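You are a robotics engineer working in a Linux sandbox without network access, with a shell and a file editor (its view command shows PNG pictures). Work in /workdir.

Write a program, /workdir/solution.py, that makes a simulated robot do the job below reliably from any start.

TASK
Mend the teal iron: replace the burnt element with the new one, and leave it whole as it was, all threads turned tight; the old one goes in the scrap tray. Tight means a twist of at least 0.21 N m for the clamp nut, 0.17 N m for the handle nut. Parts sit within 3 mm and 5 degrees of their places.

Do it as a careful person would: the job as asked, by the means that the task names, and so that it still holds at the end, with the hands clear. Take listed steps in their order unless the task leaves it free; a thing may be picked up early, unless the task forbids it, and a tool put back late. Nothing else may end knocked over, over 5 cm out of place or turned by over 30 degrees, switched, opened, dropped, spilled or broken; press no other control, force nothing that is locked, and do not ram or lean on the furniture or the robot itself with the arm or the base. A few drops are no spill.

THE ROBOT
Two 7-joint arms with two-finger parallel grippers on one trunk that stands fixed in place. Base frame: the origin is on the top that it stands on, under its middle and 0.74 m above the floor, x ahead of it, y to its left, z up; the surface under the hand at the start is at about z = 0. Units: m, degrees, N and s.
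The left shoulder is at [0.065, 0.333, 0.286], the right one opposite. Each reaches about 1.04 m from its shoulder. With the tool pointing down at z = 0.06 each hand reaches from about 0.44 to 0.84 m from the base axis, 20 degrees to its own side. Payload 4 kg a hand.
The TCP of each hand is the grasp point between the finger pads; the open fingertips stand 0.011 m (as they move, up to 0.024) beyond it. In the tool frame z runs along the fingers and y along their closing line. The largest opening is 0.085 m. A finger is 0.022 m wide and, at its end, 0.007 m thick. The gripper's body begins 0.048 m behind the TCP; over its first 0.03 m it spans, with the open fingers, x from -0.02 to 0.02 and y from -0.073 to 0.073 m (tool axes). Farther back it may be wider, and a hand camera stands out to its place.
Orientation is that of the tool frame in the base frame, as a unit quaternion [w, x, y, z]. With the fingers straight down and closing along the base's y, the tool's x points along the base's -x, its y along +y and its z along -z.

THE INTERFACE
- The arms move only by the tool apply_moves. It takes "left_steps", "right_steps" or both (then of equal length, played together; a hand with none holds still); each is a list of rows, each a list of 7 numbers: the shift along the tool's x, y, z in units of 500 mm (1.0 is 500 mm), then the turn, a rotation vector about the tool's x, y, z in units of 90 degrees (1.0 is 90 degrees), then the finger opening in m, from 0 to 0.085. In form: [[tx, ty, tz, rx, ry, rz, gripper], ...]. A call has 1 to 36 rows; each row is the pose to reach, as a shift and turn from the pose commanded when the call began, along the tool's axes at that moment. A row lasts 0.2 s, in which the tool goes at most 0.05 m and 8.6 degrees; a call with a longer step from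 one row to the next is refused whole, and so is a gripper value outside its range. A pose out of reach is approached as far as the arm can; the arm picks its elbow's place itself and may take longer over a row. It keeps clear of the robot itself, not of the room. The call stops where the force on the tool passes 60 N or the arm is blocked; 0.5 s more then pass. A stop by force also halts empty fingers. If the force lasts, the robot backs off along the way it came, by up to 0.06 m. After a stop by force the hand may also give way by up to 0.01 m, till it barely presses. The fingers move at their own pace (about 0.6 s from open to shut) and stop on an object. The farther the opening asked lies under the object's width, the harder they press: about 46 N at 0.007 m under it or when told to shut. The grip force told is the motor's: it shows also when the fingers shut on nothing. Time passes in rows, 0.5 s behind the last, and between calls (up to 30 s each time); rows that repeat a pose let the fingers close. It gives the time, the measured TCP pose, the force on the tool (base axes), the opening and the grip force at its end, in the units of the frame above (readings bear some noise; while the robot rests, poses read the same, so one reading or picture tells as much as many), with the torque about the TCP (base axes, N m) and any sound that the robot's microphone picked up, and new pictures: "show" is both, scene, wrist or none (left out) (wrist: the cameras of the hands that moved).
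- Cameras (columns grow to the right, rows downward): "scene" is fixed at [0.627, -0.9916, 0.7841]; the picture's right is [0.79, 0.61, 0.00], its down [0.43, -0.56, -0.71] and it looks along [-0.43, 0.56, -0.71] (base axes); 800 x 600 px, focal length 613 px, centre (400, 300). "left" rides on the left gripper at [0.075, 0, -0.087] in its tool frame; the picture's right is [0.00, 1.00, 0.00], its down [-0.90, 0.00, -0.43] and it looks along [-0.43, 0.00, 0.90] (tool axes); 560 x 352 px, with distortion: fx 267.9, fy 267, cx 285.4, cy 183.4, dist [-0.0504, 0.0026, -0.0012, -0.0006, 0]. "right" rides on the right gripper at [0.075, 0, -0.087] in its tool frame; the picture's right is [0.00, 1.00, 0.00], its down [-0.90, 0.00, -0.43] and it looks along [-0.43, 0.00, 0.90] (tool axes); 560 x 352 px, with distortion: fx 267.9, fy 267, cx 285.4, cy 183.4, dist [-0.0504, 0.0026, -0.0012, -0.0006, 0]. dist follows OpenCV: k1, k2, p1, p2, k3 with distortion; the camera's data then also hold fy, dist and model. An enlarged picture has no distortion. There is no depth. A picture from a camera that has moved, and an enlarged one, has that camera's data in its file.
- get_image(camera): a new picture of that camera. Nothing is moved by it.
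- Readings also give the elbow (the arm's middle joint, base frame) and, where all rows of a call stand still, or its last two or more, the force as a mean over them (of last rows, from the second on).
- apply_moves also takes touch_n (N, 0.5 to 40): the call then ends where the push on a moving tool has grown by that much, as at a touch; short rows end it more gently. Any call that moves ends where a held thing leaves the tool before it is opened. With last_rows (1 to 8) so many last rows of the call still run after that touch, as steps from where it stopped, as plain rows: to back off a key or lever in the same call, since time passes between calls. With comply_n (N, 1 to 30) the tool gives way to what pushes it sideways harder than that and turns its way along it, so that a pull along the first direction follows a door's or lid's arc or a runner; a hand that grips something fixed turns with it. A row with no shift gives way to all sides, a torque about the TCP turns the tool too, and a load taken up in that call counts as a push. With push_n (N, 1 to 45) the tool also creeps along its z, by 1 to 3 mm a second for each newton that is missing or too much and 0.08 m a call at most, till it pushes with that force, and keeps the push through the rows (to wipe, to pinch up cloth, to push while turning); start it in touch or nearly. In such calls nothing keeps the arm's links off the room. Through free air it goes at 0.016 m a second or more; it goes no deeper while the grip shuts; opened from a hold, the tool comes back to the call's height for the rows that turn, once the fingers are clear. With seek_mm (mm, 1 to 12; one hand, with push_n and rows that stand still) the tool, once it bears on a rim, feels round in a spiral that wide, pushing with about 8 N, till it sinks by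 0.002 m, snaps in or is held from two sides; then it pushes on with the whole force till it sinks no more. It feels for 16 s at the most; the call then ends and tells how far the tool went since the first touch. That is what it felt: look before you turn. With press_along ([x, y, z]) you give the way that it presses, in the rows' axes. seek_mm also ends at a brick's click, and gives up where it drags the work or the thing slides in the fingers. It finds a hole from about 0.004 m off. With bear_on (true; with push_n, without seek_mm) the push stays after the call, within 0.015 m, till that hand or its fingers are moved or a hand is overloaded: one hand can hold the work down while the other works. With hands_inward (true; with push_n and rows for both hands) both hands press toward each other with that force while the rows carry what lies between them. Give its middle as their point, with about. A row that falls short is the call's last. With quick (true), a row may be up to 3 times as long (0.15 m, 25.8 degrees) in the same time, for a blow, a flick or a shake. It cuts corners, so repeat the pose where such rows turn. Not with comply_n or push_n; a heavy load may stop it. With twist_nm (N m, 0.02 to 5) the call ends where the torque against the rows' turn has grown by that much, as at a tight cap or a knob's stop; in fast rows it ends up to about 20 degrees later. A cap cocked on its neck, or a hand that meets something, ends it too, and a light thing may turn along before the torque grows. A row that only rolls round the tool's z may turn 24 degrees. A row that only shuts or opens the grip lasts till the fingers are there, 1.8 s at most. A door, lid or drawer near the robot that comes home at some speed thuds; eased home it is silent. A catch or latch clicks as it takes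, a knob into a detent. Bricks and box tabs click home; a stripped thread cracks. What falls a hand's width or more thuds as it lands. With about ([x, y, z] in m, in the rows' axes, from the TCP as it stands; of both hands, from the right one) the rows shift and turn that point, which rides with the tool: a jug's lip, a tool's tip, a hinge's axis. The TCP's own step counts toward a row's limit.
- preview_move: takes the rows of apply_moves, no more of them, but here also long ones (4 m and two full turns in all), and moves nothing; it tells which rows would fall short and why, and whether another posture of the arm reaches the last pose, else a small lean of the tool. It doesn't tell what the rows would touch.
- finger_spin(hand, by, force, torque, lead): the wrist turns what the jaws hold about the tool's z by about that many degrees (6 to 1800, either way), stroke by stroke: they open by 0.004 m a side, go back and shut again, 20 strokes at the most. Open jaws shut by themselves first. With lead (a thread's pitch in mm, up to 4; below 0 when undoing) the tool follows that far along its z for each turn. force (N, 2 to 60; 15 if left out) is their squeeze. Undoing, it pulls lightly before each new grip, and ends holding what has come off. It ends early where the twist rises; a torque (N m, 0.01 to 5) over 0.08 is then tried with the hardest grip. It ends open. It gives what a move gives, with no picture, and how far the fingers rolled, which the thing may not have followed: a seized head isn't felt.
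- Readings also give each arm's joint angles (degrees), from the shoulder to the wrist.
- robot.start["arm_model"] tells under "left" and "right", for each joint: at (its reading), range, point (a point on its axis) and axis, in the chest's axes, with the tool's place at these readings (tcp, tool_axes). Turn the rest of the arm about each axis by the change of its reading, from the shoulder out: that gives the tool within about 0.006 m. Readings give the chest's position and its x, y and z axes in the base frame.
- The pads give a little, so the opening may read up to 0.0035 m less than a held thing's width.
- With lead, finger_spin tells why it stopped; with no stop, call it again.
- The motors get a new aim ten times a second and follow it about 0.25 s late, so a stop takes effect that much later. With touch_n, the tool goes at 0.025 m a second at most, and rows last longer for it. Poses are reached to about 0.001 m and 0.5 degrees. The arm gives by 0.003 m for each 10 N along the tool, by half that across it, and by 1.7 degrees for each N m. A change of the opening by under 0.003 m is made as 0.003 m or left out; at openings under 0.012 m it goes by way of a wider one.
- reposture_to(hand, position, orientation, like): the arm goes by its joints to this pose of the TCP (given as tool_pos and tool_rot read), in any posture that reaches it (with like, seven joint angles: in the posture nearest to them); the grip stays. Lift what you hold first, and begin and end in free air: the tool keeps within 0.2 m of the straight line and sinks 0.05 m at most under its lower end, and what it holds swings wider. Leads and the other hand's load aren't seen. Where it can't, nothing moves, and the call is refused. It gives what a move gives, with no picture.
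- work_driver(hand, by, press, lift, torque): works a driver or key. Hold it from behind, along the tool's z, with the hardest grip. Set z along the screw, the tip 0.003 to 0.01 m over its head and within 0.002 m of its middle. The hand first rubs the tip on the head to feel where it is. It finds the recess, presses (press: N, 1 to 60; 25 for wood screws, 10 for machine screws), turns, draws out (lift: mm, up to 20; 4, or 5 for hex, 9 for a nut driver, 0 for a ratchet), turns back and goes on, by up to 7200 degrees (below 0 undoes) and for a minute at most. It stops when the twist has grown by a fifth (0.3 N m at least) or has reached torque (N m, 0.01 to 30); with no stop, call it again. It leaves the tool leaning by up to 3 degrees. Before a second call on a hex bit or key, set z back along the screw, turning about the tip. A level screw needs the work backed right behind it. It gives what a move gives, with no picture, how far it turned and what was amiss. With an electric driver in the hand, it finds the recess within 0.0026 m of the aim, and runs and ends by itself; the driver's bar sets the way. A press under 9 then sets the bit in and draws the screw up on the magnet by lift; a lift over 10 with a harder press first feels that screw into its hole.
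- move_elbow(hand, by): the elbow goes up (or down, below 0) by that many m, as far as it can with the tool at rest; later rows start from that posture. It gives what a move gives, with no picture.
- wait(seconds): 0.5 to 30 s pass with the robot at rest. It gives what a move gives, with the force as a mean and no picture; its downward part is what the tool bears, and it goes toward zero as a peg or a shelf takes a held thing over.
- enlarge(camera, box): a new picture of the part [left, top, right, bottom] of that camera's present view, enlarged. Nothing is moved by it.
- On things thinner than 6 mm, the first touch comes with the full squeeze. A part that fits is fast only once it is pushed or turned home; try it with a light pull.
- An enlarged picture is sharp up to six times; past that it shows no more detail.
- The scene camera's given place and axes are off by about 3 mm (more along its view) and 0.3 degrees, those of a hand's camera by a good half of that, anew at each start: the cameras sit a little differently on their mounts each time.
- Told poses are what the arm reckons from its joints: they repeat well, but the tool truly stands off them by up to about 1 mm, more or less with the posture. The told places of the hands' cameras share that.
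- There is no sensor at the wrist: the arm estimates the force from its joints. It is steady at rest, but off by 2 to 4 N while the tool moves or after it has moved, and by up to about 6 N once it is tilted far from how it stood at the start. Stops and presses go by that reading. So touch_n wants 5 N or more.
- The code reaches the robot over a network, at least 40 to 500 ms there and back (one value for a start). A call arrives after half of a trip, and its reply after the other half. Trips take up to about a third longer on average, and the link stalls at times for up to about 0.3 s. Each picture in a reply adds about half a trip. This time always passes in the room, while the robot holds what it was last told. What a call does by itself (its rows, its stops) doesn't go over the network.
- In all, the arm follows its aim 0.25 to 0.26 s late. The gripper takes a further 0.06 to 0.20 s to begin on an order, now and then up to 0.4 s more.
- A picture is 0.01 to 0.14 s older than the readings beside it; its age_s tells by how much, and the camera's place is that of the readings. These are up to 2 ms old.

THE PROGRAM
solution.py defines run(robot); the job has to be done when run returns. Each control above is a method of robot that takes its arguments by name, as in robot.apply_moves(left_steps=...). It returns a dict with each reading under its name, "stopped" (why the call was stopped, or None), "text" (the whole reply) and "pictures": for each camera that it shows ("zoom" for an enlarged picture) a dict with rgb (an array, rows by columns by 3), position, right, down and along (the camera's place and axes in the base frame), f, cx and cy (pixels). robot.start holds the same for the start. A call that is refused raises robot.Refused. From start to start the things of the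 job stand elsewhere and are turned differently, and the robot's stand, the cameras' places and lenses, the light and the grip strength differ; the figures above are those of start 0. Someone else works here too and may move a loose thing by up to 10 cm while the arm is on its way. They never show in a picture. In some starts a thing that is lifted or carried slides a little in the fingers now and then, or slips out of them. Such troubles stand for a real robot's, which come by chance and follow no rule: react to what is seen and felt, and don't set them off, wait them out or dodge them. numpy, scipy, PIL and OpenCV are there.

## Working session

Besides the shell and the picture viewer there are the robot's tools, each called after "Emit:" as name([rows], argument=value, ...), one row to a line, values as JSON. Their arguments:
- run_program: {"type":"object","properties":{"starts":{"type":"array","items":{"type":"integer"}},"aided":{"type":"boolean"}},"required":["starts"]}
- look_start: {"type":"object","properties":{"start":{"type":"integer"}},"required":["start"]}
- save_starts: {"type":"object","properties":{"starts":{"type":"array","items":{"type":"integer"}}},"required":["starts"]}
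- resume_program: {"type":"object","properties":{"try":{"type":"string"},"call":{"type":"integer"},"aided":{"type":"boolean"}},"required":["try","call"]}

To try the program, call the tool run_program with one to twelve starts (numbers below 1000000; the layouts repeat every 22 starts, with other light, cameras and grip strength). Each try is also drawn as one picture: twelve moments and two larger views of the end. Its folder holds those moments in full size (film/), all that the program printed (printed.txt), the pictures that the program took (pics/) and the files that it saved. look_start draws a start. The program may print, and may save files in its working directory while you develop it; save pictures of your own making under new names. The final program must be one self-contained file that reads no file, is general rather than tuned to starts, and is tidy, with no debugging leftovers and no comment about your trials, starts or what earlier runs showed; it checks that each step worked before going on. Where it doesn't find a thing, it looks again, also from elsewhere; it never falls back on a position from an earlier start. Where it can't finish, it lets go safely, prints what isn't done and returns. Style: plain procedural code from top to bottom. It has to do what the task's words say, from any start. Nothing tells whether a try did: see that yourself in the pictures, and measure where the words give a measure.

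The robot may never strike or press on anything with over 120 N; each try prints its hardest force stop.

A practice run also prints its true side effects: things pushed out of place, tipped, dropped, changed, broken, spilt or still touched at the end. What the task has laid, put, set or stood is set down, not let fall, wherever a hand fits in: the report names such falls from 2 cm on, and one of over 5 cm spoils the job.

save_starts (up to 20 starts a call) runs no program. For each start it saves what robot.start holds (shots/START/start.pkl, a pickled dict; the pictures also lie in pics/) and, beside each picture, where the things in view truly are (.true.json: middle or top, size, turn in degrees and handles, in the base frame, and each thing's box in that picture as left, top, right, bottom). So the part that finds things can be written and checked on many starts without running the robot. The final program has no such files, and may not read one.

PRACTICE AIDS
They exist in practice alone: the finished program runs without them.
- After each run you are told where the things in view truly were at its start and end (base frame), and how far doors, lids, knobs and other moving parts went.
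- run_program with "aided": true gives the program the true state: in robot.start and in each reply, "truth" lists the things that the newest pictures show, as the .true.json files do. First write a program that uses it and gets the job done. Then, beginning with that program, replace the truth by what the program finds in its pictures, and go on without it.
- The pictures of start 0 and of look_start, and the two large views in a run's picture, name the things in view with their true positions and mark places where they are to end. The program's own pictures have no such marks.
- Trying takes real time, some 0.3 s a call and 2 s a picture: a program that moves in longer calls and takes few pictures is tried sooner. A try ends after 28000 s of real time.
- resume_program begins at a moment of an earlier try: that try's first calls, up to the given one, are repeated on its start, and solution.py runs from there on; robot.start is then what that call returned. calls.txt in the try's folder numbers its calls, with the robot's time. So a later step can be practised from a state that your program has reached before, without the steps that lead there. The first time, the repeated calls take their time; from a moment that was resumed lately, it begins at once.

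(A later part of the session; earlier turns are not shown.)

```bash
cd /workdir; L=runs/028_start4/log.txt; sed -n '/undo rear nut/,+22p' $L | cut -c1-200; echo ...; sed -n '/pull_knob/,+34p' $L | cut -c1-220
```

```text
## [58] undo rear nut 7
## [58] come_to_nut rear nut 1
34 [74] r repos0 {'like': [33.0, 33.0, 50.0, 92.0, -27.0, 68.0, -162.0]} p[0.5288, -0.3177, 0.2068] a[175.0, -0.0, 180.0] F[1.7, -1.7, -2.9] T0.17 w0.0848 q[33, 33, 50, 92, -26, 68, -162]  
35 [75] r apply1  p[0.5288, -0.3184, 0.2065] a[175.0, 0.0, 180.0] F[1.4, -0.8, -2.5] T0.25 w0.0385 q[33, 32, 50, 92, -27, 68, -162]  ["right joints allow a turn about the tool's z of: [40.0, -360.0]"]
   truth rear nut [0.529, -0.318, 0.127] 135.0 0 off [-0.0833  0.0833  0.    ]
37 [77] r apply1  p[0.53, -0.3186, 0.2064] a[175.0, -0.0, 180.0] F[1.5, -0.1, -2.2] T0.26 w0.0385 q[33, 33, 50, 92, -26, 68, -162]  ["right joints allow a turn about the tool's z of: [40.0, -360.0]"]
38 [80] r apply3 {'touch_n': 6} p[0.5291, -0.3181, 0.1461] a[175.0, -0.0, 180.0] F[2.0, 1.1, -1.0] T0.29 w0.0385 q[31, 37, 47, 97, -31, 60, -159]  ["right joints allow a turn about the tool's z of: [4
39 [81] r apply1  p[0.5292, -0.3181, 0.1466] a[175.0, -0.0, 180.0] F[2.0, 0.8, -1.1] T0.15 w0.0244 q[31, 37, 47, 97, -31, 60, -159]  ["right joints allow a turn about the tool's z of: [40.0, -360.0]"]
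40 [85] r apply11  p[0.5293, -0.3183, 0.1474] a[55.0, 0.0, 180.0] F[0.2, -0.5, -0.4] T0.12 w0.0244 q[-37, 54, -74, 94, 54, 74, 8]  ["right joints allow a turn about the tool's z of: [280.0, -180.0]"]
41 [87] r apply1  p[0.5294, -0.3183, 0.1474] a[55.0, 0.0, 180.0] F[1.2, -1.4, -0.5] T0.11 w0.0385 q[-37, 54, -74, 94, 54, 74, 8]  ["right joints allow a turn about the tool's z of: [280.0, -180.0]"]
42 [91] r apply11  p[0.5298, -0.3182, 0.1475] a[175.0, 0.0, 180.0] F[3.0, 0.6, 0.2] T0.18 w0.0385 q[44, 54, 80, 97, -54, 78, -139]  ["right joints allow a turn about the tool's z of: [40.0, -360.0]"]
43 [92] r apply2  p[0.5287, -0.3182, 0.17] a[175.0, 0.0, 180.0] F[1.0, 0.6, -0.6] T0.04 w0.0385 q[44, 52, 82, 96, -52, 80, -140]  ["right joints allow a turn about the tool's z of: [40.0, -360.0]"]
## [92] come_to_nut rear nut 1
44 [95] r repos0 {'like': [33.0, 33.0, 50.0, 92.0, -27.0, 68.0, -162.0]} p[0.5289, -0.3176, 0.2078] a[175.0, -0.0, 180.0] F[2.5, 0.0, -1.5] T0.0 w0.0385 q[33, 33, 50, 92, -27, 68, -162]  
45 [96] r apply1  p[0.5286, -0.3186, 0.2064] a[175.0, -0.0, 180.0] F[2.5, 0.4, -0.9] T0.08 w0.0385 q[33, 33, 50, 92, -27, 68, -162]  ["right joints allow a turn about the tool's z of: [40.0, -360.0]"]
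   truth rear nut [0.529, -0.318, 0.128] 13.0 0 off [0.     0.     0.3333]
47 [97] r apply1  p[0.5297, -0.3177, 0.2066] a[175.0, 0.0, 180.0] F[2.2, 1.0, -1.4] T0.15 w0.0385 q[33, 33, 50, 92, -26, 68, -162]  ["right joints allow a turn about the tool's z of: [40.0, -360.0]"]
48 [100] r apply3 {'touch_n': 6} p[0.5293, -0.3177, 0.1479] a[175.0, 0.0, 180.0] F[1.5, 0.9, 0.1] T0.27 w0.0385 q[31, 37, 47, 97, -31, 60, -159]  ["right joints allow a turn about the tool's z of: [40
49 [102] r apply1  p[0.5293, -0.3179, 0.1479] a[175.0, 0.0, 180.0] F[1.5, 0.8, 0.1] T0.31 w0.0244 q[31, 37, 47, 97, -31, 60, -159]  ["right joints allow a turn about the tool's z of: [40.0, -360.0]"]
50 [106] r apply11  p[0.5291, -0.3184, 0.1485] a[55.0, 0.0, 180.0] F[0.8, 1.3, -1.4] T0.2 w0.0244 q[-37, 54, -74, 94, 54, 74, 8]  ["right joints allow a turn about the tool's z of: [280.0, -180.0]"]
51 [107] r apply1  p[0.5291, -0.3184, 0.1485] a[55.0, 0.0, 180.0] F[2.1, 0.6, -1.7] T0.23 w0.0385 q[-37, 54, -74, 94, 54, 74, 8]  ["right joints allow a turn about the tool's z of: [280.0, -180.0]"]
52 [111] r apply11  p[0.5293, -0.3184, 0.1489] a[175.0, 0.0, 180.0] F[1.0, 0.1, -1.9] T0.07 w0.0385 q[44, 54, 80, 97, -54, 78, -139]  ["right joints allow a turn about the tool's z of: [40.0, -360.0]"
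53 [112] r apply2  p[0.5292, -0.3177, 0.1698] a[175.0, 0.0, 180.0] F[0.6, 0.3, -1.9] T0.0 w0.0385 q[45, 52, 82, 96, -52, 80, -140]  ["right joints allow a turn about the tool's z of: [40.0, -360.0]"]
...
## [668] pull_knob
302 [676] r repos0 {'like': [-20.0, 0.0, 0.0, 55.0, 0.0, 100.0, 0.0]} p[0.4251, -0.4625, 0.6065] a[-20.0, -25.0, 180.0] F[-0.6, 0.1, -0.7] T0.12 w0.0421 q[-12, 0, 8, 55, 0, 100, 0]  
303 [684] l repos0 {'like': [62.0, 35.0, 0.0, 110.0, 125.0, 15.0, 42.0]} p[0.4112, -0.1997, 0.1547] a[135.0, 45.0, 180.0] F[0.0, 0.4, 0.7] T0.06 w0.0853 q[62, 35, 0, 110, 124, 15, 42]  
304 [686] l apply1  p[0.4098, -0.199, 0.1544] a[135.0, 45.0, 180.0] F[-0.2, 0.9, 0.8] T0.07 w0.0244 q[63, 35, 1, 110, 124, 14, 43]  ["left joints allow a turn about the tool's z of: [190.0, -300.0]"]
305 [689] l apply7  p[0.4541, -0.2437, 0.0914] a[135.0, 45.0, 180.0] F[0.3, 1.0, 0.0] T-0.37 w0.0244 q[58, 47, -4, 99, 129, 16, 41]  ["left joints allow a turn about the tool's z of: [190.0, -320.0]"]
306 [691] l apply6 {'touch_n': 6} p[0.4546, -0.2442, 0.0868] a[135.0, 45.0, 180.0] F[-1.4, 1.9, 2.4] T-0.16 w0.0244 q[57, 48, -5, 99, 130, 17, 40] stopped in row 6 (left hand): the force on the tool changed by as much as
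307 [692] l apply1  p[0.4547, -0.2447, 0.0867] a[135.0, 45.0, 180.0] F[-1.5, 2.2, 4.8] T-0.14 w0.0244 q[57, 48, -5, 99, 130, 18, 40]  ["left joints allow a turn about the tool's z of: [190.0, -320.0]"]
## [692] approach knob
308 [695] r repos0 {'like': [7.0, 25.0, 0.0, 101.0, -0.0, 54.0, -52.0]} p[0.4896, -0.2776, 0.1709] a[-45.0, 0.0, 180.0] F[0.7, 0.6, -1.0] T0.19 w0.0421 q[7, 25, 0, 101, 0, 54, -52]  
309 [697] r apply1  p[0.4882, -0.2785, 0.1694] a[-45.0, -0.0, 181.0] F[1.1, 0.7, -1.3] T0.05 w0.0481 q[7, 25, 0, 102, 0, 53, -51]  ["right joints allow a turn about the tool's z of: [170.0, -290.0]"]
   truth knob [0.489, -0.279, 0.069] 135.0 0 off [ 0.2218 -1.2218  0.    ]
311 [698] r apply1  p[0.4893, -0.2784, 0.1694] a[-45.0, 0.0, 180.0] F[1.0, 0.1, -0.5] T0.05 w0.0481 q[7, 25, 0, 101, 0, 54, -52]  ["right joints allow a turn about the tool's z of: [170.0, -290.0]"]
312 [702] r apply5 {'touch_n': 6} p[0.4883, -0.2791, 0.0869] a[-45.0, 0.0, 180.0] F[1.0, 0.3, 0.5] T0.25 w0.0481 q[7, 33, 1, 107, 0, 40, -51]  ["right joints allow a turn about the tool's z of: [170.0, -290.0]"]
313 [704] r apply1  p[0.4885, -0.279, 0.087] a[-45.0, 0.0, 180.0] F[1.1, 0.3, 0.6] T0.25 w0.0359 q[7, 33, 1, 107, 0, 40, -51]  ["right joints allow a turn about the tool's z of: [170.0, -290.0]"]
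314 [705] r apply2  p[0.4885, -0.279, 0.087] a[-45.0, 0.0, 180.0] F[2.3, 0.5, -5.1] T0.24 w0.0359 q[7, 33, 1, 107, 0, 40, -51]  ["right joints allow a turn about the tool's z of: [170.0, -290.0]"]
315 [706] r apply2  p[0.4884, -0.2791, 0.087] a[-45.0, 0.0, 180.0] F[2.8, 0.4, -11.3] T0.23 w0.0359 q[7, 33, 1, 107, 0, 40, -51]  ["right joints allow a turn about the tool's z of: [170.0, -290.0]"]
316 [707] r apply2  p[0.4886, -0.2792, 0.0874] a[-45.0, 0.0, 180.0] F[0.6, 0.4, -15.9] T0.24 w0.0359 q[7, 33, 1, 107, 0, 40, -51]  ["right joints allow a turn about the tool's z of: [170.0, -290.0]"]
317 [708] l apply1  p[0.4549, -0.2449, 0.0867] a[135.0, 45.0, 180.0] F[-1.0, 2.3, 6.5] T-0.17 w0.0244 q[56, 48, -6, 99, 131, 18, 40]  ["left joints allow a turn about the tool's z of: [190.0, -320.0]"]
318 [710] r apply2  p[0.488, -0.2787, 0.0948] a[-45.0, 0.0, 180.0] F[-0.1, 1.0, -0.8] T0.24 w0.0359 q[7, 32, 1, 106, 0, 41, -51]  ["right joints allow a turn about the tool's z of: [170.0, -290.0]", 'heard: pop']
## [710] lift knob
319 [711] r apply1 {'touch_n': 10} p[0.488, -0.2789, 0.1101] a[-45.0, 0.0, 180.0] F[1.8, 0.5, -2.2] T0.08 w0.0359 q[7, 31, 1, 106, 0, 44, -51]  ["right joints allow a turn about the tool's z of: [170.0, -290.0]"]
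320 [714] l apply8  p[0.4098, -0.1991, 0.1545] a[135.0, 45.0, 180.0] F[1.0, 1.2, 0.6] T-0.16 w0.0244 q[61, 35, -2, 110, 123, 16, 44]  ["left joints allow a turn about the tool's z of: [190.0, -300.0]"]
321 [722] l repos0 {'like': [-10.0, 0.0, 0.0, 55.0, 0.0, 100.0, 0.0]} p[0.4421, 0.3951, 0.6067] a[10.0, -25.0, 180.0] F[0.5, 1.4, 0.6] T-0.16 w0.0244 q[0, 0, 10, 55, 0, 100, 0]  
322 [724] r apply10  p[0.2901, -0.2206, 0.1115] a[-90.0, 0.0, 180.0] F[2.6, -0.9, -3.1] T0.09 w0.0359 q[35, 14, 12, 137, -6, 30, -108]  ["right joints allow a turn about the tool's z of: [160.0, -360.0]"]
>> held knob slide [ 0.4 -0.  -0.6] tilt 0 yaw 0 w 0.0359
## [724] lay_down knob right
324 [730] r apply4 {'touch_n': 6} p[0.2902, -0.2211, 0.0335] a[-90.0, -0.0, 180.0] F[1.9, 0.1, -1.8] T0.24 w0.0359 q[28, 29, 4, 142, -13, 10, -102]  ["right joints allow a turn about the tool's z of: [140.0, -360.0]"]
325 [732] r apply9 {'touch_n': 6} p[0.2904, -0.2208, 0.0249] a[-90.0, -0.0, 180.0] F[0.6, 0.8, 0.6] T0.29 w0.0359 q[28, 31, 3, 142, -14, 8, -101] stopped in row 7 (right hand): the force on the tool changed by as much as
326 [733] r apply1  p[0.2904, -0.2208, 0.0248] a[-90.0, -0.0, 180.0] F[0.6, 0.9, 0.5] T0.31 w0.0481 q[28, 31, 3, 142, -14, 8, -101]  ["right joints allow a turn about the tool's z of: [140.0, -360.0]"]
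327 [735] r apply8  p[0.2898, -0.2208, 0.1702] a[-90.0, 0.0, 180.0] F[1.0, 0.4, -3.1] T0.03 w0.0481 q[39, 5, 15, 131, -2, 44, -113]  ["right joints allow a turn about the tool's z of: [60.0, -290.0]"]
   truth knob [0.291, -0.221, 0.007] 90.0 0 off [ 0.7066 -0.1643  0.2281]
   truth sole [0.481, -0.271, 0.07] 135.0 0 off [1. 0. 0.]
## [735] bring hood bench
## [735] plan_route hood bench
   -> 1.7s {'keys': [[0.489, -0.278, 0.075, -45.0, 0.0, 180.0], [0.354, -0.37, 0.059, -45.0, 0.0, 180.0]], 'cost': -1.418}
```

```bash
cd /workdir; f() { sed 's/\["[a-z]* joints allow[^]]*\]"\]\?//' | cut -c1-200; }; sed -n '/pull_knob/,+50p' runs/028_start12/log.txt | grep -v '^##' | head -34 | f; echo; sed -n '/slide_on knob/,+7p' runs/028_start4/log.txt | f;  sed -n '/slide_on knob/,+7p' runs/028_start0/log.txt | f; grep -A3 "slide_on knob" runs/028_start[04]/log.txt | grep seek | cut -c200-600
```

```text
349 [889] l repos0 {'like': [-10.0, 0.0, 0.0, 55.0, 0.0, 100.0, 0.0]} p[0.4424, 0.3958, 0.6059] a[10.0, -25.0, 180.0] F[-1.0, 0.7, 0.7] T-0.29 w0.042 q[-2, 0, 8, 55, 0, 100, 0]  
350 [893] r repos0 {'like': [-65.0, 27.0, -0.0, 128.0, -19.0, 68.0, -11.0]} p[0.1998, -0.4021, 0.1545] a[-90.0, 45.0, 180.0] F[0.0, -0.4, -1.0] T0.07 w0.0385 q[-62, 27, 2, 128, -20, 68, -10]  
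351 [895] r apply1  p[0.2, -0.4036, 0.1542] a[-90.0, 45.0, 180.0] F[-0.2, 0.2, -0.7] T0.09 w0.0245 q[-63, 28, 3, 128, -20, 68, -10]  
352 [897] r apply7  p[0.2005, -0.3395, 0.0908] a[-90.0, 45.0, 180.0] F[-0.2, 0.2, 0.1] T0.15 w0.0245 q[-61, 37, -3, 140, -29, 47, -4]  
353 [899] r apply6 {'touch_n': 6} p[0.2003, -0.34, 0.0862] a[-90.0, 45.0, 180.0] F[-0.7, -0.5, 2.3] T0.16 w0.0245 q[-61, 38, -3, 140, -29, 46, -4] stopped in row 5 (right hand): the force on the tool 
354 [900] r apply1  p[0.2003, -0.3402, 0.0861] a[-90.0, 45.0, 180.0] F[-0.2, -0.7, 9.5] T0.11 w0.0245 q[-61, 38, -3, 140, -29, 46, -3]  
355 [910] l repos0 {'like': [77.0, 52.0, 0.0, 51.0, 0.0, 78.0, -167.0]} p[0.1998, -0.2923, 0.1701] a[90.0, 0.0, 180.0] F[1.0, -0.9, 1.3] T-0.07 w0.042 q[78, 52, 1, 51, -1, 78, -167]  
356 [912] l apply1  p[0.1999, -0.2922, 0.1702] a[90.0, 0.0, 180.0] F[0.9, -0.9, 1.4] T-0.05 w0.0479 q[78, 52, 1, 51, -1, 78, -167]  
   truth knob [0.201, -0.292, 0.069] 89.0 0 off [1. 0. 0.]
358 [914] l apply1  p[0.2013, -0.2911, 0.1701] a[89.0, 0.0, 180.0] F[-0.1, 0.4, 0.3] T-0.14 w0.0479 q[77, 52, 0, 51, -1, 78, -166]  
359 [918] l apply5 {'touch_n': 6} p[0.2008, -0.291, 0.0864] a[89.0, 0.0, 180.0] F[-0.1, -0.3, 2.0] T0.04 w0.0479 q[77, 56, 1, 58, -1, 66, -166]  
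360 [920] l apply1  p[0.2001, -0.2909, 0.0874] a[89.0, -0.0, 180.0] F[-2.4, 1.0, 4.4] T-0.03 w0.036 q[77, 56, 1, 57, -1, 67, -166]  
361 [921] l apply2  p[0.2002, -0.291, 0.0874] a[89.0, -0.0, 180.0] F[-2.8, -0.5, 0.7] T-0.03 w0.036 q[77, 56, 1, 57, -1, 67, -166]  
362 [922] l apply2  p[0.2002, -0.291, 0.0874] a[89.0, -0.0, 180.0] F[-2.5, -1.8, -2.3] T-0.05 w0.036 q[77, 56, 1, 57, -1, 67, -166]  
363 [924] l apply2  p[0.2002, -0.291, 0.0874] a[89.0, -0.0, 180.0] F[-2.2, -3.2, -5.2] T-0.04 w0.036 q[77, 56, 1, 57, -1, 67, -166]  
364 [925] r apply1  p[0.2002, -0.3399, 0.0861] a[-90.0, 45.0, 180.0] F[0.2, -1.1, 12.9] T0.12 w0.0245 q[-61, 38, -3, 140, -29, 46, -3]  
365 [926] l apply2  p[0.2002, -0.291, 0.0875] a[89.0, -0.0, 180.0] F[-1.9, -4.6, -8.1] T-0.04 w0.036 q[78, 56, 1, 57, -1, 67, -166]  
366 [927] r apply1  p[0.2002, -0.3399, 0.0861] a[-90.0, 45.0, 180.0] F[0.4, -1.5, 16.0] T0.09 w0.0245 q[-61, 38, -3, 140, -29, 46, -3]  
367 [929] l apply2  p[0.2002, -0.291, 0.0875] a[89.0, -0.0, 180.0] F[-1.6, -6.0, -11.1] T-0.05 w0.036 q[78, 56, 1, 57, -1, 67, -166]  
368 [930] r apply1  p[0.2001, -0.3398, 0.086] a[-90.0, 45.0, 180.0] F[0.7, -2.1, 19.1] T0.11 w0.0245 q[-61, 38, -3, 140, -29, 46, -3]  
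369 [932] l apply2  p[0.1999, -0.2905, 0.0875] a[89.0, -0.0, 180.0] F[-2.1, -6.2, -14.1] T-0.07 w0.036 q[78, 56, 1, 57, -1, 67, -166]  
370 [933] r apply1  p[0.2, -0.3392, 0.0862] a[-90.0, 46.0, 180.0] F[-1.0, -1.1, 21.4] T0.05 w0.0245 q[-61, 38, -3, 140, -29, 46, -3]  
371 [934] l apply2  p[0.1999, -0.2905, 0.0875] a[89.0, -0.0, 180.0] F[-1.5, -6.5, -16.4] T-0.08 w0.036 q[78, 56, 1, 57, -1, 67, -166]  
372 [935] r apply1  p[0.1999, -0.3391, 0.0861] a[-90.0, 46.0, 180.0] F[-0.8, -1.7, 24.6] T0.06 w0.0245 q[-61, 38, -3, 140, -29, 46, -3]  
373 [936] l apply2  p[0.1996, -0.2901, 0.0874] a[89.0, -0.0, 180.0] F[-1.3, -7.6, -17.1] T-0.08 w0.036 q[78, 56, 1, 57, -1, 67, -166]  
374 [938] r apply1  p[0.1999, -0.339, 0.0861] a[-90.0, 46.0, 180.0] F[-0.5, -2.1, 27.6] T0.06 w0.0245 q[-61, 38, -3, 140, -29, 46, -3]  
375 [939] l apply2  p[0.1996, -0.29, 0.0874] a[89.0, -0.0, 180.0] F[-2.2, -8.6, -17.2] T-0.09 w0.036 q[78, 56, 1, 57, -1, 68, -166]  
376 [940] r apply1  p[0.1998, -0.3389, 0.086] a[-90.0, 46.0, 180.0] F[0.0, -3.0, 33.6] T0.06 w0.0245 q[-61, 38, -3, 140, -29, 46, -3]  
377 [941] l apply2  p[0.1995, -0.2899, 0.0873] a[89.0, -1.0, 180.0] F[-2.0, -9.7, -17.9] T-0.13 w0.036 q[78, 56, 1, 57, -1, 68, -166]  
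378 [944] l apply4 {'touch_n': 10} p[0.1993, -0.2891, 0.0874] a[89.0, -2.0, 180.0] F[-0.9, -3.5, 0.6] T0.01 w0.036 q[78, 57, 2, 55, -2, 70, -166] stopped in row 2 (left hand): the force on the tool ch
379 [945] l apply5 {'touch_n': 10} p[0.1988, -0.2882, 0.0877] a[89.0, -2.0, 180.0] F[-1.2, -1.3, 0.5] T-0.04 w0.036 q[78, 57, 2, 55, -2, 70, -166] stopped in row 1 (left hand): the force on the tool c
380 [948] r apply9  p[0.1987, -0.4016, 0.1651] a[-90.0, 46.0, 180.0] F[1.9, 1.6, -0.9] T0.25 w0.0245 q[-63, 26, 2, 128, -19, 71, -10]  
>> PRINT the knob does not come up
381 [950] l apply36 {'touch_n': 6} p[0.1988, -0.2882, 0.0877] a[89.0, -2.0, 180.0] F[-0.4, -0.9, 0.8] T-0.04 w0.036 q[78, 57, 2, 55, -2, 70, -166] stopped in row 3 (left hand): the force on the tool c

## [1897] slide_on knob right
887 [1900] r apply10 {'touch_n': 6} p[0.4873, -0.2765, 0.089] a[-46.0, 0.0, 180.0] F[0.4, 0.0, 0.7] T0.16 w0.0359 q[2, 33, -7, 107, 6, 40, -59] stopped in row 9 (right hand): the force on the tool cha
888 [1917] r apply5 {'push_n': 45, 'seek_mm': 2} p[0.4878, -0.2777, 0.089] a[-46.0, 0.0, 180.0] F[2.2, -1.2, 6.4] T0.07 w0.0359 q[2, 33, -6, 107, 5, 40, -57]  , 'the right tool went since the first to
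889 [1919] r apply1  p[0.4878, -0.2778, 0.089] a[-46.0, 0.0, 180.0] F[2.6, -0.8, -1.6] T0.07 w0.0481 q[2, 33, -6, 107, 5, 40, -57]  
890 [1920] r apply5  p[0.4863, -0.2776, 0.166] a[-46.0, 0.0, 180.0] F[1.6, 0.4, -0.9] T-0.04 w0.0481 q[2, 26, -6, 102, 3, 53, -56]  
   truth knob [0.489, -0.278, 0.071] 135.0 0 off [ 1.1805 -0.3463  0.1283]
   truth sole [0.481, -0.27, 0.07] 134.0 0 off [ 1. -1.  0.]
## [1920] bring handle iron
## [1728] slide_on knob right
748 [1731] r apply10 {'touch_n': 6} p[0.15, -0.5405, 0.0886] a[-121.0, 0.0, 180.0] F[0.4, 1.5, 0.6] T-0.01 w0.036 q[-64, 16, 4, 143, -4, 22, -49] stopped in row 10 (right hand): the force on the tool 
749 [1738] r apply5 {'push_n': 45, 'seek_mm': 2} p[0.1496, -0.5395, 0.0848] a[-121.0, 0.0, 180.0] F[1.1, 3.2, 2.0] T0.19 w0.036 q[-63, 16, 6, 143, -4, 20, -49] stopped in row 5 (right hand): it sank a
750 [1740] r apply1  p[0.1498, -0.5403, 0.0844] a[-121.0, 0.0, 180.0] F[1.0, 1.6, 0.6] T0.01 w0.0476 q[-63, 17, 5, 143, -4, 20, -48]  
751 [1742] r apply5  p[0.1497, -0.5406, 0.1696] a[-121.0, 0.0, 180.0] F[1.0, 3.6, 0.9] T-0.1 w0.0476 q[-60, 1, 8, 135, 0, 44, -53]  
   truth knob [0.149, -0.54, 0.069] 89.0 0 off [-0.6    -0.5     2.3283]
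   truth sole [0.149, -0.528, 0.07] 89.0 0 off [-1.  1.  0.]
## [1742] bring handle iron
5 (right hand): it sank and bears again, or is held from two sides; the commanded pose is now the measured one ["right joints allow a turn about the tool's z of: [230.0, -340.0]", 'the right tool went since the first touch: [-0.0005, 0.0009, -0.0035]', 'heard: snap']
llow a turn about the tool's z of: [180.0, -290.0]", 'the right tool went since the first touch: [0.0004, -0.0013, 0.0]']
```

```bash
cd /workdir; f() { sed 's/\["[a-z]* joints allow[^]]*\]"\]\?//; s/q\[[^]]*\]//' | cut -c1-150; }; for k in 0 4 12; do echo == $k; grep -A9 "\] shear" runs/028_start$k/log.txt | grep -E "touch_n': 5|w0\.06" | head -8 | f; done; sed -n '/slide_on new/,+14p' runs/028_start0/log.txt | head -24| f
```

```text
== 0
473 [1058] r repos0 {'like': [-63.0, 5.0, 0.0, 131.0, 5.0, 46.0, -31.0]} p[0.1555, -0.5581, 0.1704] a[-90.0, -0.0, 176.0] F[-0.2, -0.8, 0.8] T0.09 w0.
477 [1069] r apply5 {'touch_n': 5} p[0.1561, -0.5585, 0.0333] a[-90.0, -0.0, 176.0] F[1.2, -0.9, 1.9] T-0.14 w0.0768  stopped in row 5 (right hand): t
479 [1076] r apply1  p[0.1562, -0.5586, 0.0359] a[-90.0, -0.0, 177.0] F[0.5, -1.1, 6.5] T0.11 w0.0672   
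== 4
485 [1054] r repos0 {'like': [7.0, 29.0, -0.0, 95.0, 3.0, 59.0, -54.0]} p[0.5046, -0.2843, 0.1698] a[-45.0, 0.0, 176.0] F[1.1, 0.6, -1.1] T0.13 w0.069
489 [1065] r apply5 {'touch_n': 5} p[0.5051, -0.2849, 0.0329] a[-45.0, -0.0, 176.0] F[0.8, -0.9, 1.1] T0.09 w0.0767  stopped in row 5 (right hand): th
491 [1071] r apply1  p[0.5047, -0.2853, 0.0361] a[-45.0, -0.0, 177.0] F[1.1, -2.6, 3.9] T0.13 w0.0671   
511 [1103] r repos0 {'like': [7.0, 29.0, -0.0, 95.0, 3.0, 59.0, -54.0]} p[0.5044, -0.2845, 0.1697] a[-45.0, 0.0, 176.0] F[1.2, -0.3, -1.2] T0.05 w0.06
515 [1113] r apply5 {'touch_n': 5} p[0.5048, -0.285, 0.0327] a[-45.0, -1.0, 177.0] F[0.3, -0.5, 1.6] T0.09 w0.0767  stopped in row 5 (right hand): the
517 [1120] r apply1  p[0.505, -0.2847, 0.0361] a[-45.0, -0.0, 176.0] F[1.6, 1.2, 4.7] T-0.05 w0.0671   
536 [1151] r repos0 {'like': [7.0, 29.0, -0.0, 95.0, 3.0, 59.0, -54.0]} p[0.5048, -0.2849, 0.1701] a[-45.0, 0.0, 176.0] F[1.2, -1.2, -1.0] T0.14 w0.06
540 [1161] r apply5 {'touch_n': 5} p[0.5049, -0.285, 0.0333] a[-45.0, 0.0, 176.0] F[0.8, 1.3, 0.1] T0.06 w0.0767  stopped in row 5 (right hand): the f
== 12
609 [1398] l repos0 {'like': [75.0, 56.0, 0.0, 42.0, -4.0, 83.0, 15.0]} p[0.2054, -0.3082, 0.1698] a[-90.0, -0.0, 176.0] F[-0.4, 0.0, 1.6] T-0.1 w0.06
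613 [1409] l apply5 {'touch_n': 5} p[0.2072, -0.3074, 0.0319] a[-90.0, 0.0, 177.0] F[0.2, 0.9, 5.8] T-0.02 w0.0773   
615 [1416] l apply1  p[0.2057, -0.3087, 0.036] a[-90.0, -0.0, 177.0] F[-1.5, -0.4, 8.3] T-0.12 w0.0672   
635 [1455] l repos0 {'like': [75.0, 56.0, 0.0, 42.0, -4.0, 83.0, 15.0]} p[0.2056, -0.308, 0.1692] a[-90.0, -0.0, 176.0] F[0.1, -0.7, 2.0] T-0.16 w0.06
639 [1466] l apply5 {'touch_n': 5} p[0.2056, -0.3077, 0.0329] a[-90.0, 0.0, 176.0] F[-2.4, -0.2, 3.3] T0.01 w0.0766  stopped in row 5 (left hand): the
641 [1473] l apply1  p[0.2062, -0.308, 0.0363] a[-90.0, 0.0, 176.0] F[-1.0, 0.1, 4.9] T-0.03 w0.0672   
661 [1512] l repos0 {'like': [75.0, 56.0, 0.0, 42.0, -4.0, 83.0, 15.0]} p[0.2057, -0.3075, 0.1698] a[-90.0, 0.0, 176.0] F[-0.3, -1.3, 0.6] T-0.05 w0.0
665 [1523] l apply5 {'touch_n': 5} p[0.2063, -0.3082, 0.0327] a[-90.0, 0.0, 176.0] F[-1.3, -0.2, 1.7] T-0.06 w0.0766  stopped in row 5 (left hand): th
## [1190] slide_on new element right
535 [1194] r apply36 {'touch_n': 6} p[0.1598, -0.6181, 0.1479] a[179.0, -42.0, 180.0] F[1.2, -1.4, 0.9] T-0.26 w0.0148  stopped in row 13 (right hand)
536 [1195] r apply35 {'touch_n': 6} p[0.1606, -0.6183, 0.1469] a[179.0, -42.0, 180.0] F[0.8, -1.8, 0.2] T-0.18 w0.0148  stopped in row 3 (right hand):
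537 [1210] r apply5 {'push_n': 8, 'seek_mm': 3} p[0.1612, -0.6176, 0.1451] a[-179.0, -42.0, 179.0] F[1.0, -3.3, -0.3] T-0.29 w0.0148  stopped in row 5
538 [1212] r apply34 {'touch_n': 6} p[0.1613, -0.6177, 0.1449] a[-179.0, -42.0, 179.0] F[1.3, -3.1, -1.3] T-0.23 w0.0148  stopped in row 2 (right hand
539 [1213] r apply34 {'touch_n': 6} p[0.1612, -0.6177, 0.145] a[-179.0, -42.0, 179.0] F[0.9, -3.2, -0.5] T-0.23 w0.0148  stopped in row 2 (right hand)
540 [1230] r apply5 {'push_n': 8, 'seek_mm': 3} p[0.159, -0.6174, 0.1451] a[-178.0, -42.0, 178.0] F[8.9, -12.9, 7.9] T-0.43 w0.0148   , 'the right too
541 [1232] r apply34 {'touch_n': 6} p[0.1594, -0.6176, 0.1446] a[-178.0, -42.0, 178.0] F[3.3, -3.9, -1.1] T-0.41 w0.0148  stopped in row 2 (right hand
542 [1233] r apply34 {'touch_n': 6} p[0.1602, -0.6179, 0.1442] a[-178.0, -42.0, 178.0] F[3.7, -4.0, 0.5] T-0.07 w0.0148  stopped in row 3 (right hand)
>> PRINT the new element does not go home
## [1233] free_hands
543 [1236] r apply2 {'touch_n': 10} p[0.1594, -0.6178, 0.1766] a[-178.0, -42.0, 178.0] F[2.1, -3.2, -0.4] T-0.45 w0.0148   
544 [1239] r apply12  p[0.2298, -0.3682, 0.1776] a[180.0, -42.0, 180.0] F[0.5, -2.8, 0.1] T-0.24 w0.0148   
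545 [1247] r apply36 {'touch_n': 6} p[0.2315, -0.3697, 0.0408] a[180.0, -42.0, 180.0] F[2.9, -1.3, -0.4] T-0.12 w0.0148  stopped in row 36 (right hand
546 [1248] r apply36 {'touch_n': 6} p[0.231, -0.3696, 0.0408] a[179.0, -42.0, 180.0] F[2.9, -2.0, -0.7] T-0.38 w0.0148  stopped in row 2 (right hand):
## [1311] slide_on new element right
569 [1319] r apply36 {'touch_n': 6} p[0.1491, -0.6258, 0.0683] a[89.0, -30.0, 180.0] F[1.0, 1.0, 1.2] T0.12 w0.036   
570 [1322] r apply9 {'touch_n': 6} p[0.1494, -0.626, 0.0461] a[89.0, -30.0, 180.0] F[0.6, -1.1, 2.0] T0.05 w0.036  stopped in row 9 (right hand): the 
571 [1323] r apply1  p[0.1494, -0.626, 0.0461] a[89.0, -30.0, 180.0] F[0.5, -0.9, 1.9] T0.05 w0.0497   
572 [1326] r apply7  p[0.1493, -0.6265, 0.1707] a[89.0, -30.0, 180.0] F[0.3, 0.5, 2.3] T0.16 w0.0497   
   truth new element [0.15, -0.539, 0.028] 89.0 0 off [-0.4209 -0.0574  0.432 ]
   truth sole [0.15, -0.529, 0.07] 89.0 0 off [0. 1. 0.]
## [1326] bring plate iron
## [1326] plan_route plate iron
```

```bash
cd /workdir; for r in 015 016 017 018 019 020 021; do echo "=== $r"; sed -n '/^def run/,$p' runs/${r}_start4/solution.py | grep -v "^ *$" | head -16 | cut -c1-210; grep -h -E "burnt" runs/${r}_start4/log.txt | cut -c1-110 | head -6; done 2>/dev/null | head -130
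```

```text
=== 015
def run(robot):
    init(robot); h='right'
    F=frame((0.4896,-0.2777),135)
    S['cmd'][h]=(F(-0.012,0,0.042),down(315))
    grip(h,0); shift(h,(0,0,0.13),step=0.015,hold=2); truth(['plate','burnt'])
    go(h,(F(0.1,-0.04,0.19),down(315)),step=0.02)
    c=F(0.1,-0.04,0.19)
    go(h,(c,down(135+360)),turn=6)
    c=F(0.14,-0.04,0.12); go(h,(c+Z*0.07,down(135)),(c,down(135)),hold=2)
    G=frame(c,135)
    R=down(315,35); p=G(0.064,0,0.12-0.042+0.0285)-R[:,2]*0.023
    go('left',(p+Z*0.12-R[:,2]*0.08,down(260,10)),(p-R[:,2]*0.06,R),grip=0.048); go('left',(p,R),step=0.015,hold=2)
    zoom('scene',G(0.03,0,0.12),0.1)
    grip('left',0,show='wrist')
    for i in range(14):
        shift(h,(0,0,0.002),hold=2)
   truth burnt element [0.487, -0.276, 0.157] [0.175, 0.081, 0.023] 135.0 0 [0.146, 0.169]
=== 016
def run(robot):
    init(robot); h='right'
    F=frame((0.4896,-0.2777),135)
    S['cmd'][h]=(F(-0.012,0,0.042),down(315))
    grip(h,0); shift(h,(0,0,0.13),step=0.015,hold=2); truth(['plate','burnt'])
    go(h,(F(0.1,-0.04,0.19),down(315)),step=0.02)
    c=F(0.1,-0.04,0.19)
    go(h,(c,down(45)),(c,down(135)),turn=6)
    c=F(0.14,-0.04,0.12); go(h,(c+Z*0.07,down(135)),(c,down(135)),hold=2)
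    G=frame(c,135)
    R=down(315,35); p=G(0.064,0,0.12-0.042+0.0285)-R[:,2]*0.023
    go('left',(p+Z*0.12-R[:,2]*0.08,down(260,10)),(p-R[:,2]*0.06,R),grip=0.048); go('left',(p,R),step=0.015,hold=2)
    zoom('scene',G(0.03,0,0.12),0.1)
    grip('left',0,show='wrist')
    for i in range(14):
        shift(h,(0,0,0.002),hold=2)
   truth burnt element [0.487, -0.276, 0.157] [0.175, 0.081, 0.023] 135.0 0 [0.145, 0.169]
   truth burnt element [0.431, -0.165, 0.104] [0.175, 0.081, 0.023] -45.0 2 [0.089, 0.118]
   truth burnt element [0.432, -0.166, 0.105] [0.175, 0.081, 0.023] -45.0 2 [0.09, 0.121]
   truth burnt element [0.433, -0.168, 0.113] [0.175, 0.081, 0.023] -45.0 1 [0.1, 0.127]
=== 017
def run(robot):
    init(robot); h='right'
    F=frame((0.4896,-0.2777),135)
    S['cmd'][h]=(F(-0.012,0,0.042),down(315))
    grip(h,0)
    for a in (0.002,0.003,0.004,0.005,0.006,0.008):
        for s in (1,-1): go(h,(F(-0.012,s*a,0.042),down(315)),hold=2,step=0.003)
        go(h,(F(-0.012,0,0.042),down(315)),hold=1,step=0.003)
        go(h,(F(-0.012,0,0.062),down(315)),hold=1,step=0.005)
        T=truth(['burnt'])
        if any('burnt' in t['name'] and t['centre'][2]<0.032 for t in T): break
        go(h,(F(-0.012,0,0.042),down(315)),hold=1,step=0.005)
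    zoom('scene',F(0,0,0.04),0.1)
   truth burnt element [0.487, -0.276, 0.047] [0.175, 0.081, 0.023] 135.0 0 [0.036, 0.059]
   truth burnt element [0.487, -0.276, 0.048] [0.175, 0.081, 0.023] 135.0 0 [0.036, 0.059]
   truth burnt element [0.487, -0.276, 0.047] [0.175, 0.081, 0.023] 135.0 0 [0.035, 0.059]
   truth burnt element [0.487, -0.276, 0.048] [0.175, 0.081, 0.023] 135.0 0 [0.036, 0.059]
   truth burnt element [0.487, -0.276, 0.047] [0.175, 0.081, 0.023] 135.0 0 [0.035, 0.059]
   truth burnt element [0.487, -0.276, 0.047] [0.175, 0.081, 0.023] 135.0 0 [0.036, 0.059]
=== 018
def run(robot):
    init(robot); h='right'
    F=frame((0.4896,-0.2777),135); R=down(315)
    S['cmd'][h]=(F(-0.012,0,0.042),R)
    def free():
        go(h,(F(-0.012,0,0.062),R),hold=1,step=0.005)
        T=truth(['burnt'])
        if any('burnt' in t['name'] and t['centre'][2]<0.032 for t in T): return True
        go(h,(F(-0.012,0,0.042),R),hold=1,step=0.005)
    grip(h,0)
    for a in (0.004,0.007):
        for s in (1,-1): go(h,(F(-0.012+s*a,0,0.042),R),hold=2,step=0.003)
        go(h,(F(-0.012,0,0.042),R),hold=1,step=0.003)
        if free(): return
    grip(h,0.078); go(h,(F(-0.016,0.006,0.045),down(315,0,4)))
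    go(h,(F(-0.016,0.006,0.028),down(315,0,4)),touch_n=5,step=0.002); zoom('scene',F(0,0,0.03),0.06)
   truth burnt element [0.487, -0.276, 0.047] [0.175, 0.081, 0.023] 135.0 0 [0.035, 0.059]
   truth burnt element [0.487, -0.276, 0.047] [0.175, 0.081, 0.023] 135.0 0 [0.035, 0.059]
   truth burnt element [0.488, -0.275, 0.028] [0.175, 0.081, 0.023] 135.0 0 [0.016, 0.039]
   truth burnt element [0.488, -0.275, 0.028] [0.175, 0.081, 0.023] 135.0 0 [0.016, 0.039]
=== 019
def run(robot):
    init(robot); h='right'
    F=frame((0.4896,-0.2777),135); R=down(315)
    S['cmd'][h]=(F(-0.012,0,0.042),R)
    grip(h,0.076); go(h,(F(-0.016,0.006,0.045),down(315,0,4)))
    go(h,(F(-0.016,0.006,0.028),down(315,0,4)),touch_n=5,step=0.002)
    shift(h,(0,0,0.001)); grip(h,0.062,n=4)
    grip(h,0.072); go(h,(F(-0.016,0.006,0.045),down(315,0,4)),(F(-0.012,0,0.042),R)); grip(h,0)
    zoom(h,F(-0.02,0,0.03),0.07)
    shift(h,(0,0,0.13),step=0.015,hold=2); truth(['burnt'])
    go(h,(F(0.22,0.07,0.172),R),step=0.02); lower(h,0.023); grip(h,0.072); shift(h,(0,0,0.18))
    def pinch(G,yaw,z):
        R=down(yaw,12); return G(-0.078,0,z+0.0065)-R[:,2]*0.023,R
    p,R=pinch(F,135,0.016)
    go(h,(F(0,0,0.22),down(315)),(F(0,0,0.22),down(405)),(p+Z*0.15,R),grip=0.048); zoom(h,F(-0.02,0,0.02),0.14)
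    go(h,(p+Z*0.11-R[:,2]*0.0,R),(p+Z*0.01,R),(p,R),step=0.015,hold=2); grip(h,0); zoom(h,F(-0.03,0,0.02),0.09); zoom('scene',F(-0.05,0,0.09),0.1)
   truth burnt element [0.488, -0.274, 0.157] [0.175, 0.081, 0.023] 135.0 0 [0.146, 0.169]
   truth burnt element [0.276, -0.159, 0.012] [0.175, 0.081, 0.023] 135.0 0 [0.0, 0.023]
   truth burnt element [0.276, -0.159, 0.012] [0.175, 0.081, 0.023] 135.0 0 [0.0, 0.023]
=== 020
def run(robot):
    init(robot); h='right'
    F=frame((0.4896,-0.2777),135)
    S['cmd'][h]=(F(-0.012,0,0.042),down(315))
    grip(h,0); shift(h,(0,0,0.13),step=0.02)
    c=F(0.1,-0.04,0.19); go(h,(c,down(315)),step=0.02)
    go(h,(c,down(45)),(c,down(135)),turn=6)
    c=F(0.10,-0.06,0.17); go(h,(c,down(135)),hold=2)
    G=frame(c,135)
    R=down(135,-60); p=G(0.062,0,0.17-0.042+0.031)-R[:,2]*0.023
    go('left',(p+Z*0.08-R[:,2]*0.1,down(170,-20)),(p-R[:,2]*0.06,R),grip=0.048); go('left',(p,R),step=0.015,hold=2)
    zoom('scene',G(0.05,0,0.2),0.12)
    grip('left',0); zoom('scene',G(0.0,0,0.16),0.1)
    for i in range(14):
        shift(h,(0,0,0.0015),hold=2)
        T=[t for t in truth() if 'burnt' in t['name'] or 'pressure' in t['name']]
=== 021
def run(robot):
    init(robot); h='right'
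    F=frame((0.4896,-0.2777),135); R=down(315)
    S['cmd'][h]=(F(-0.012,0,0.042),R)
    def free(tag):
        grip(h,0); go(h,(F(-0.012,0,0.057),R),hold=1,step=0.005)
        T=truth()
        log('>>',tag,[t['centre'] for t in T if 'burnt' in t['name'] or 'pressure' in t['name']])
        go(h,(F(-0.012,0,0.0415),R),hold=1,step=0.005)
    def pinch(s,g):
        Q=down(315,0,4*s)
        grip(h,0.076); go(h,(F(-0.016,0.006*s,0.045),Q))
```

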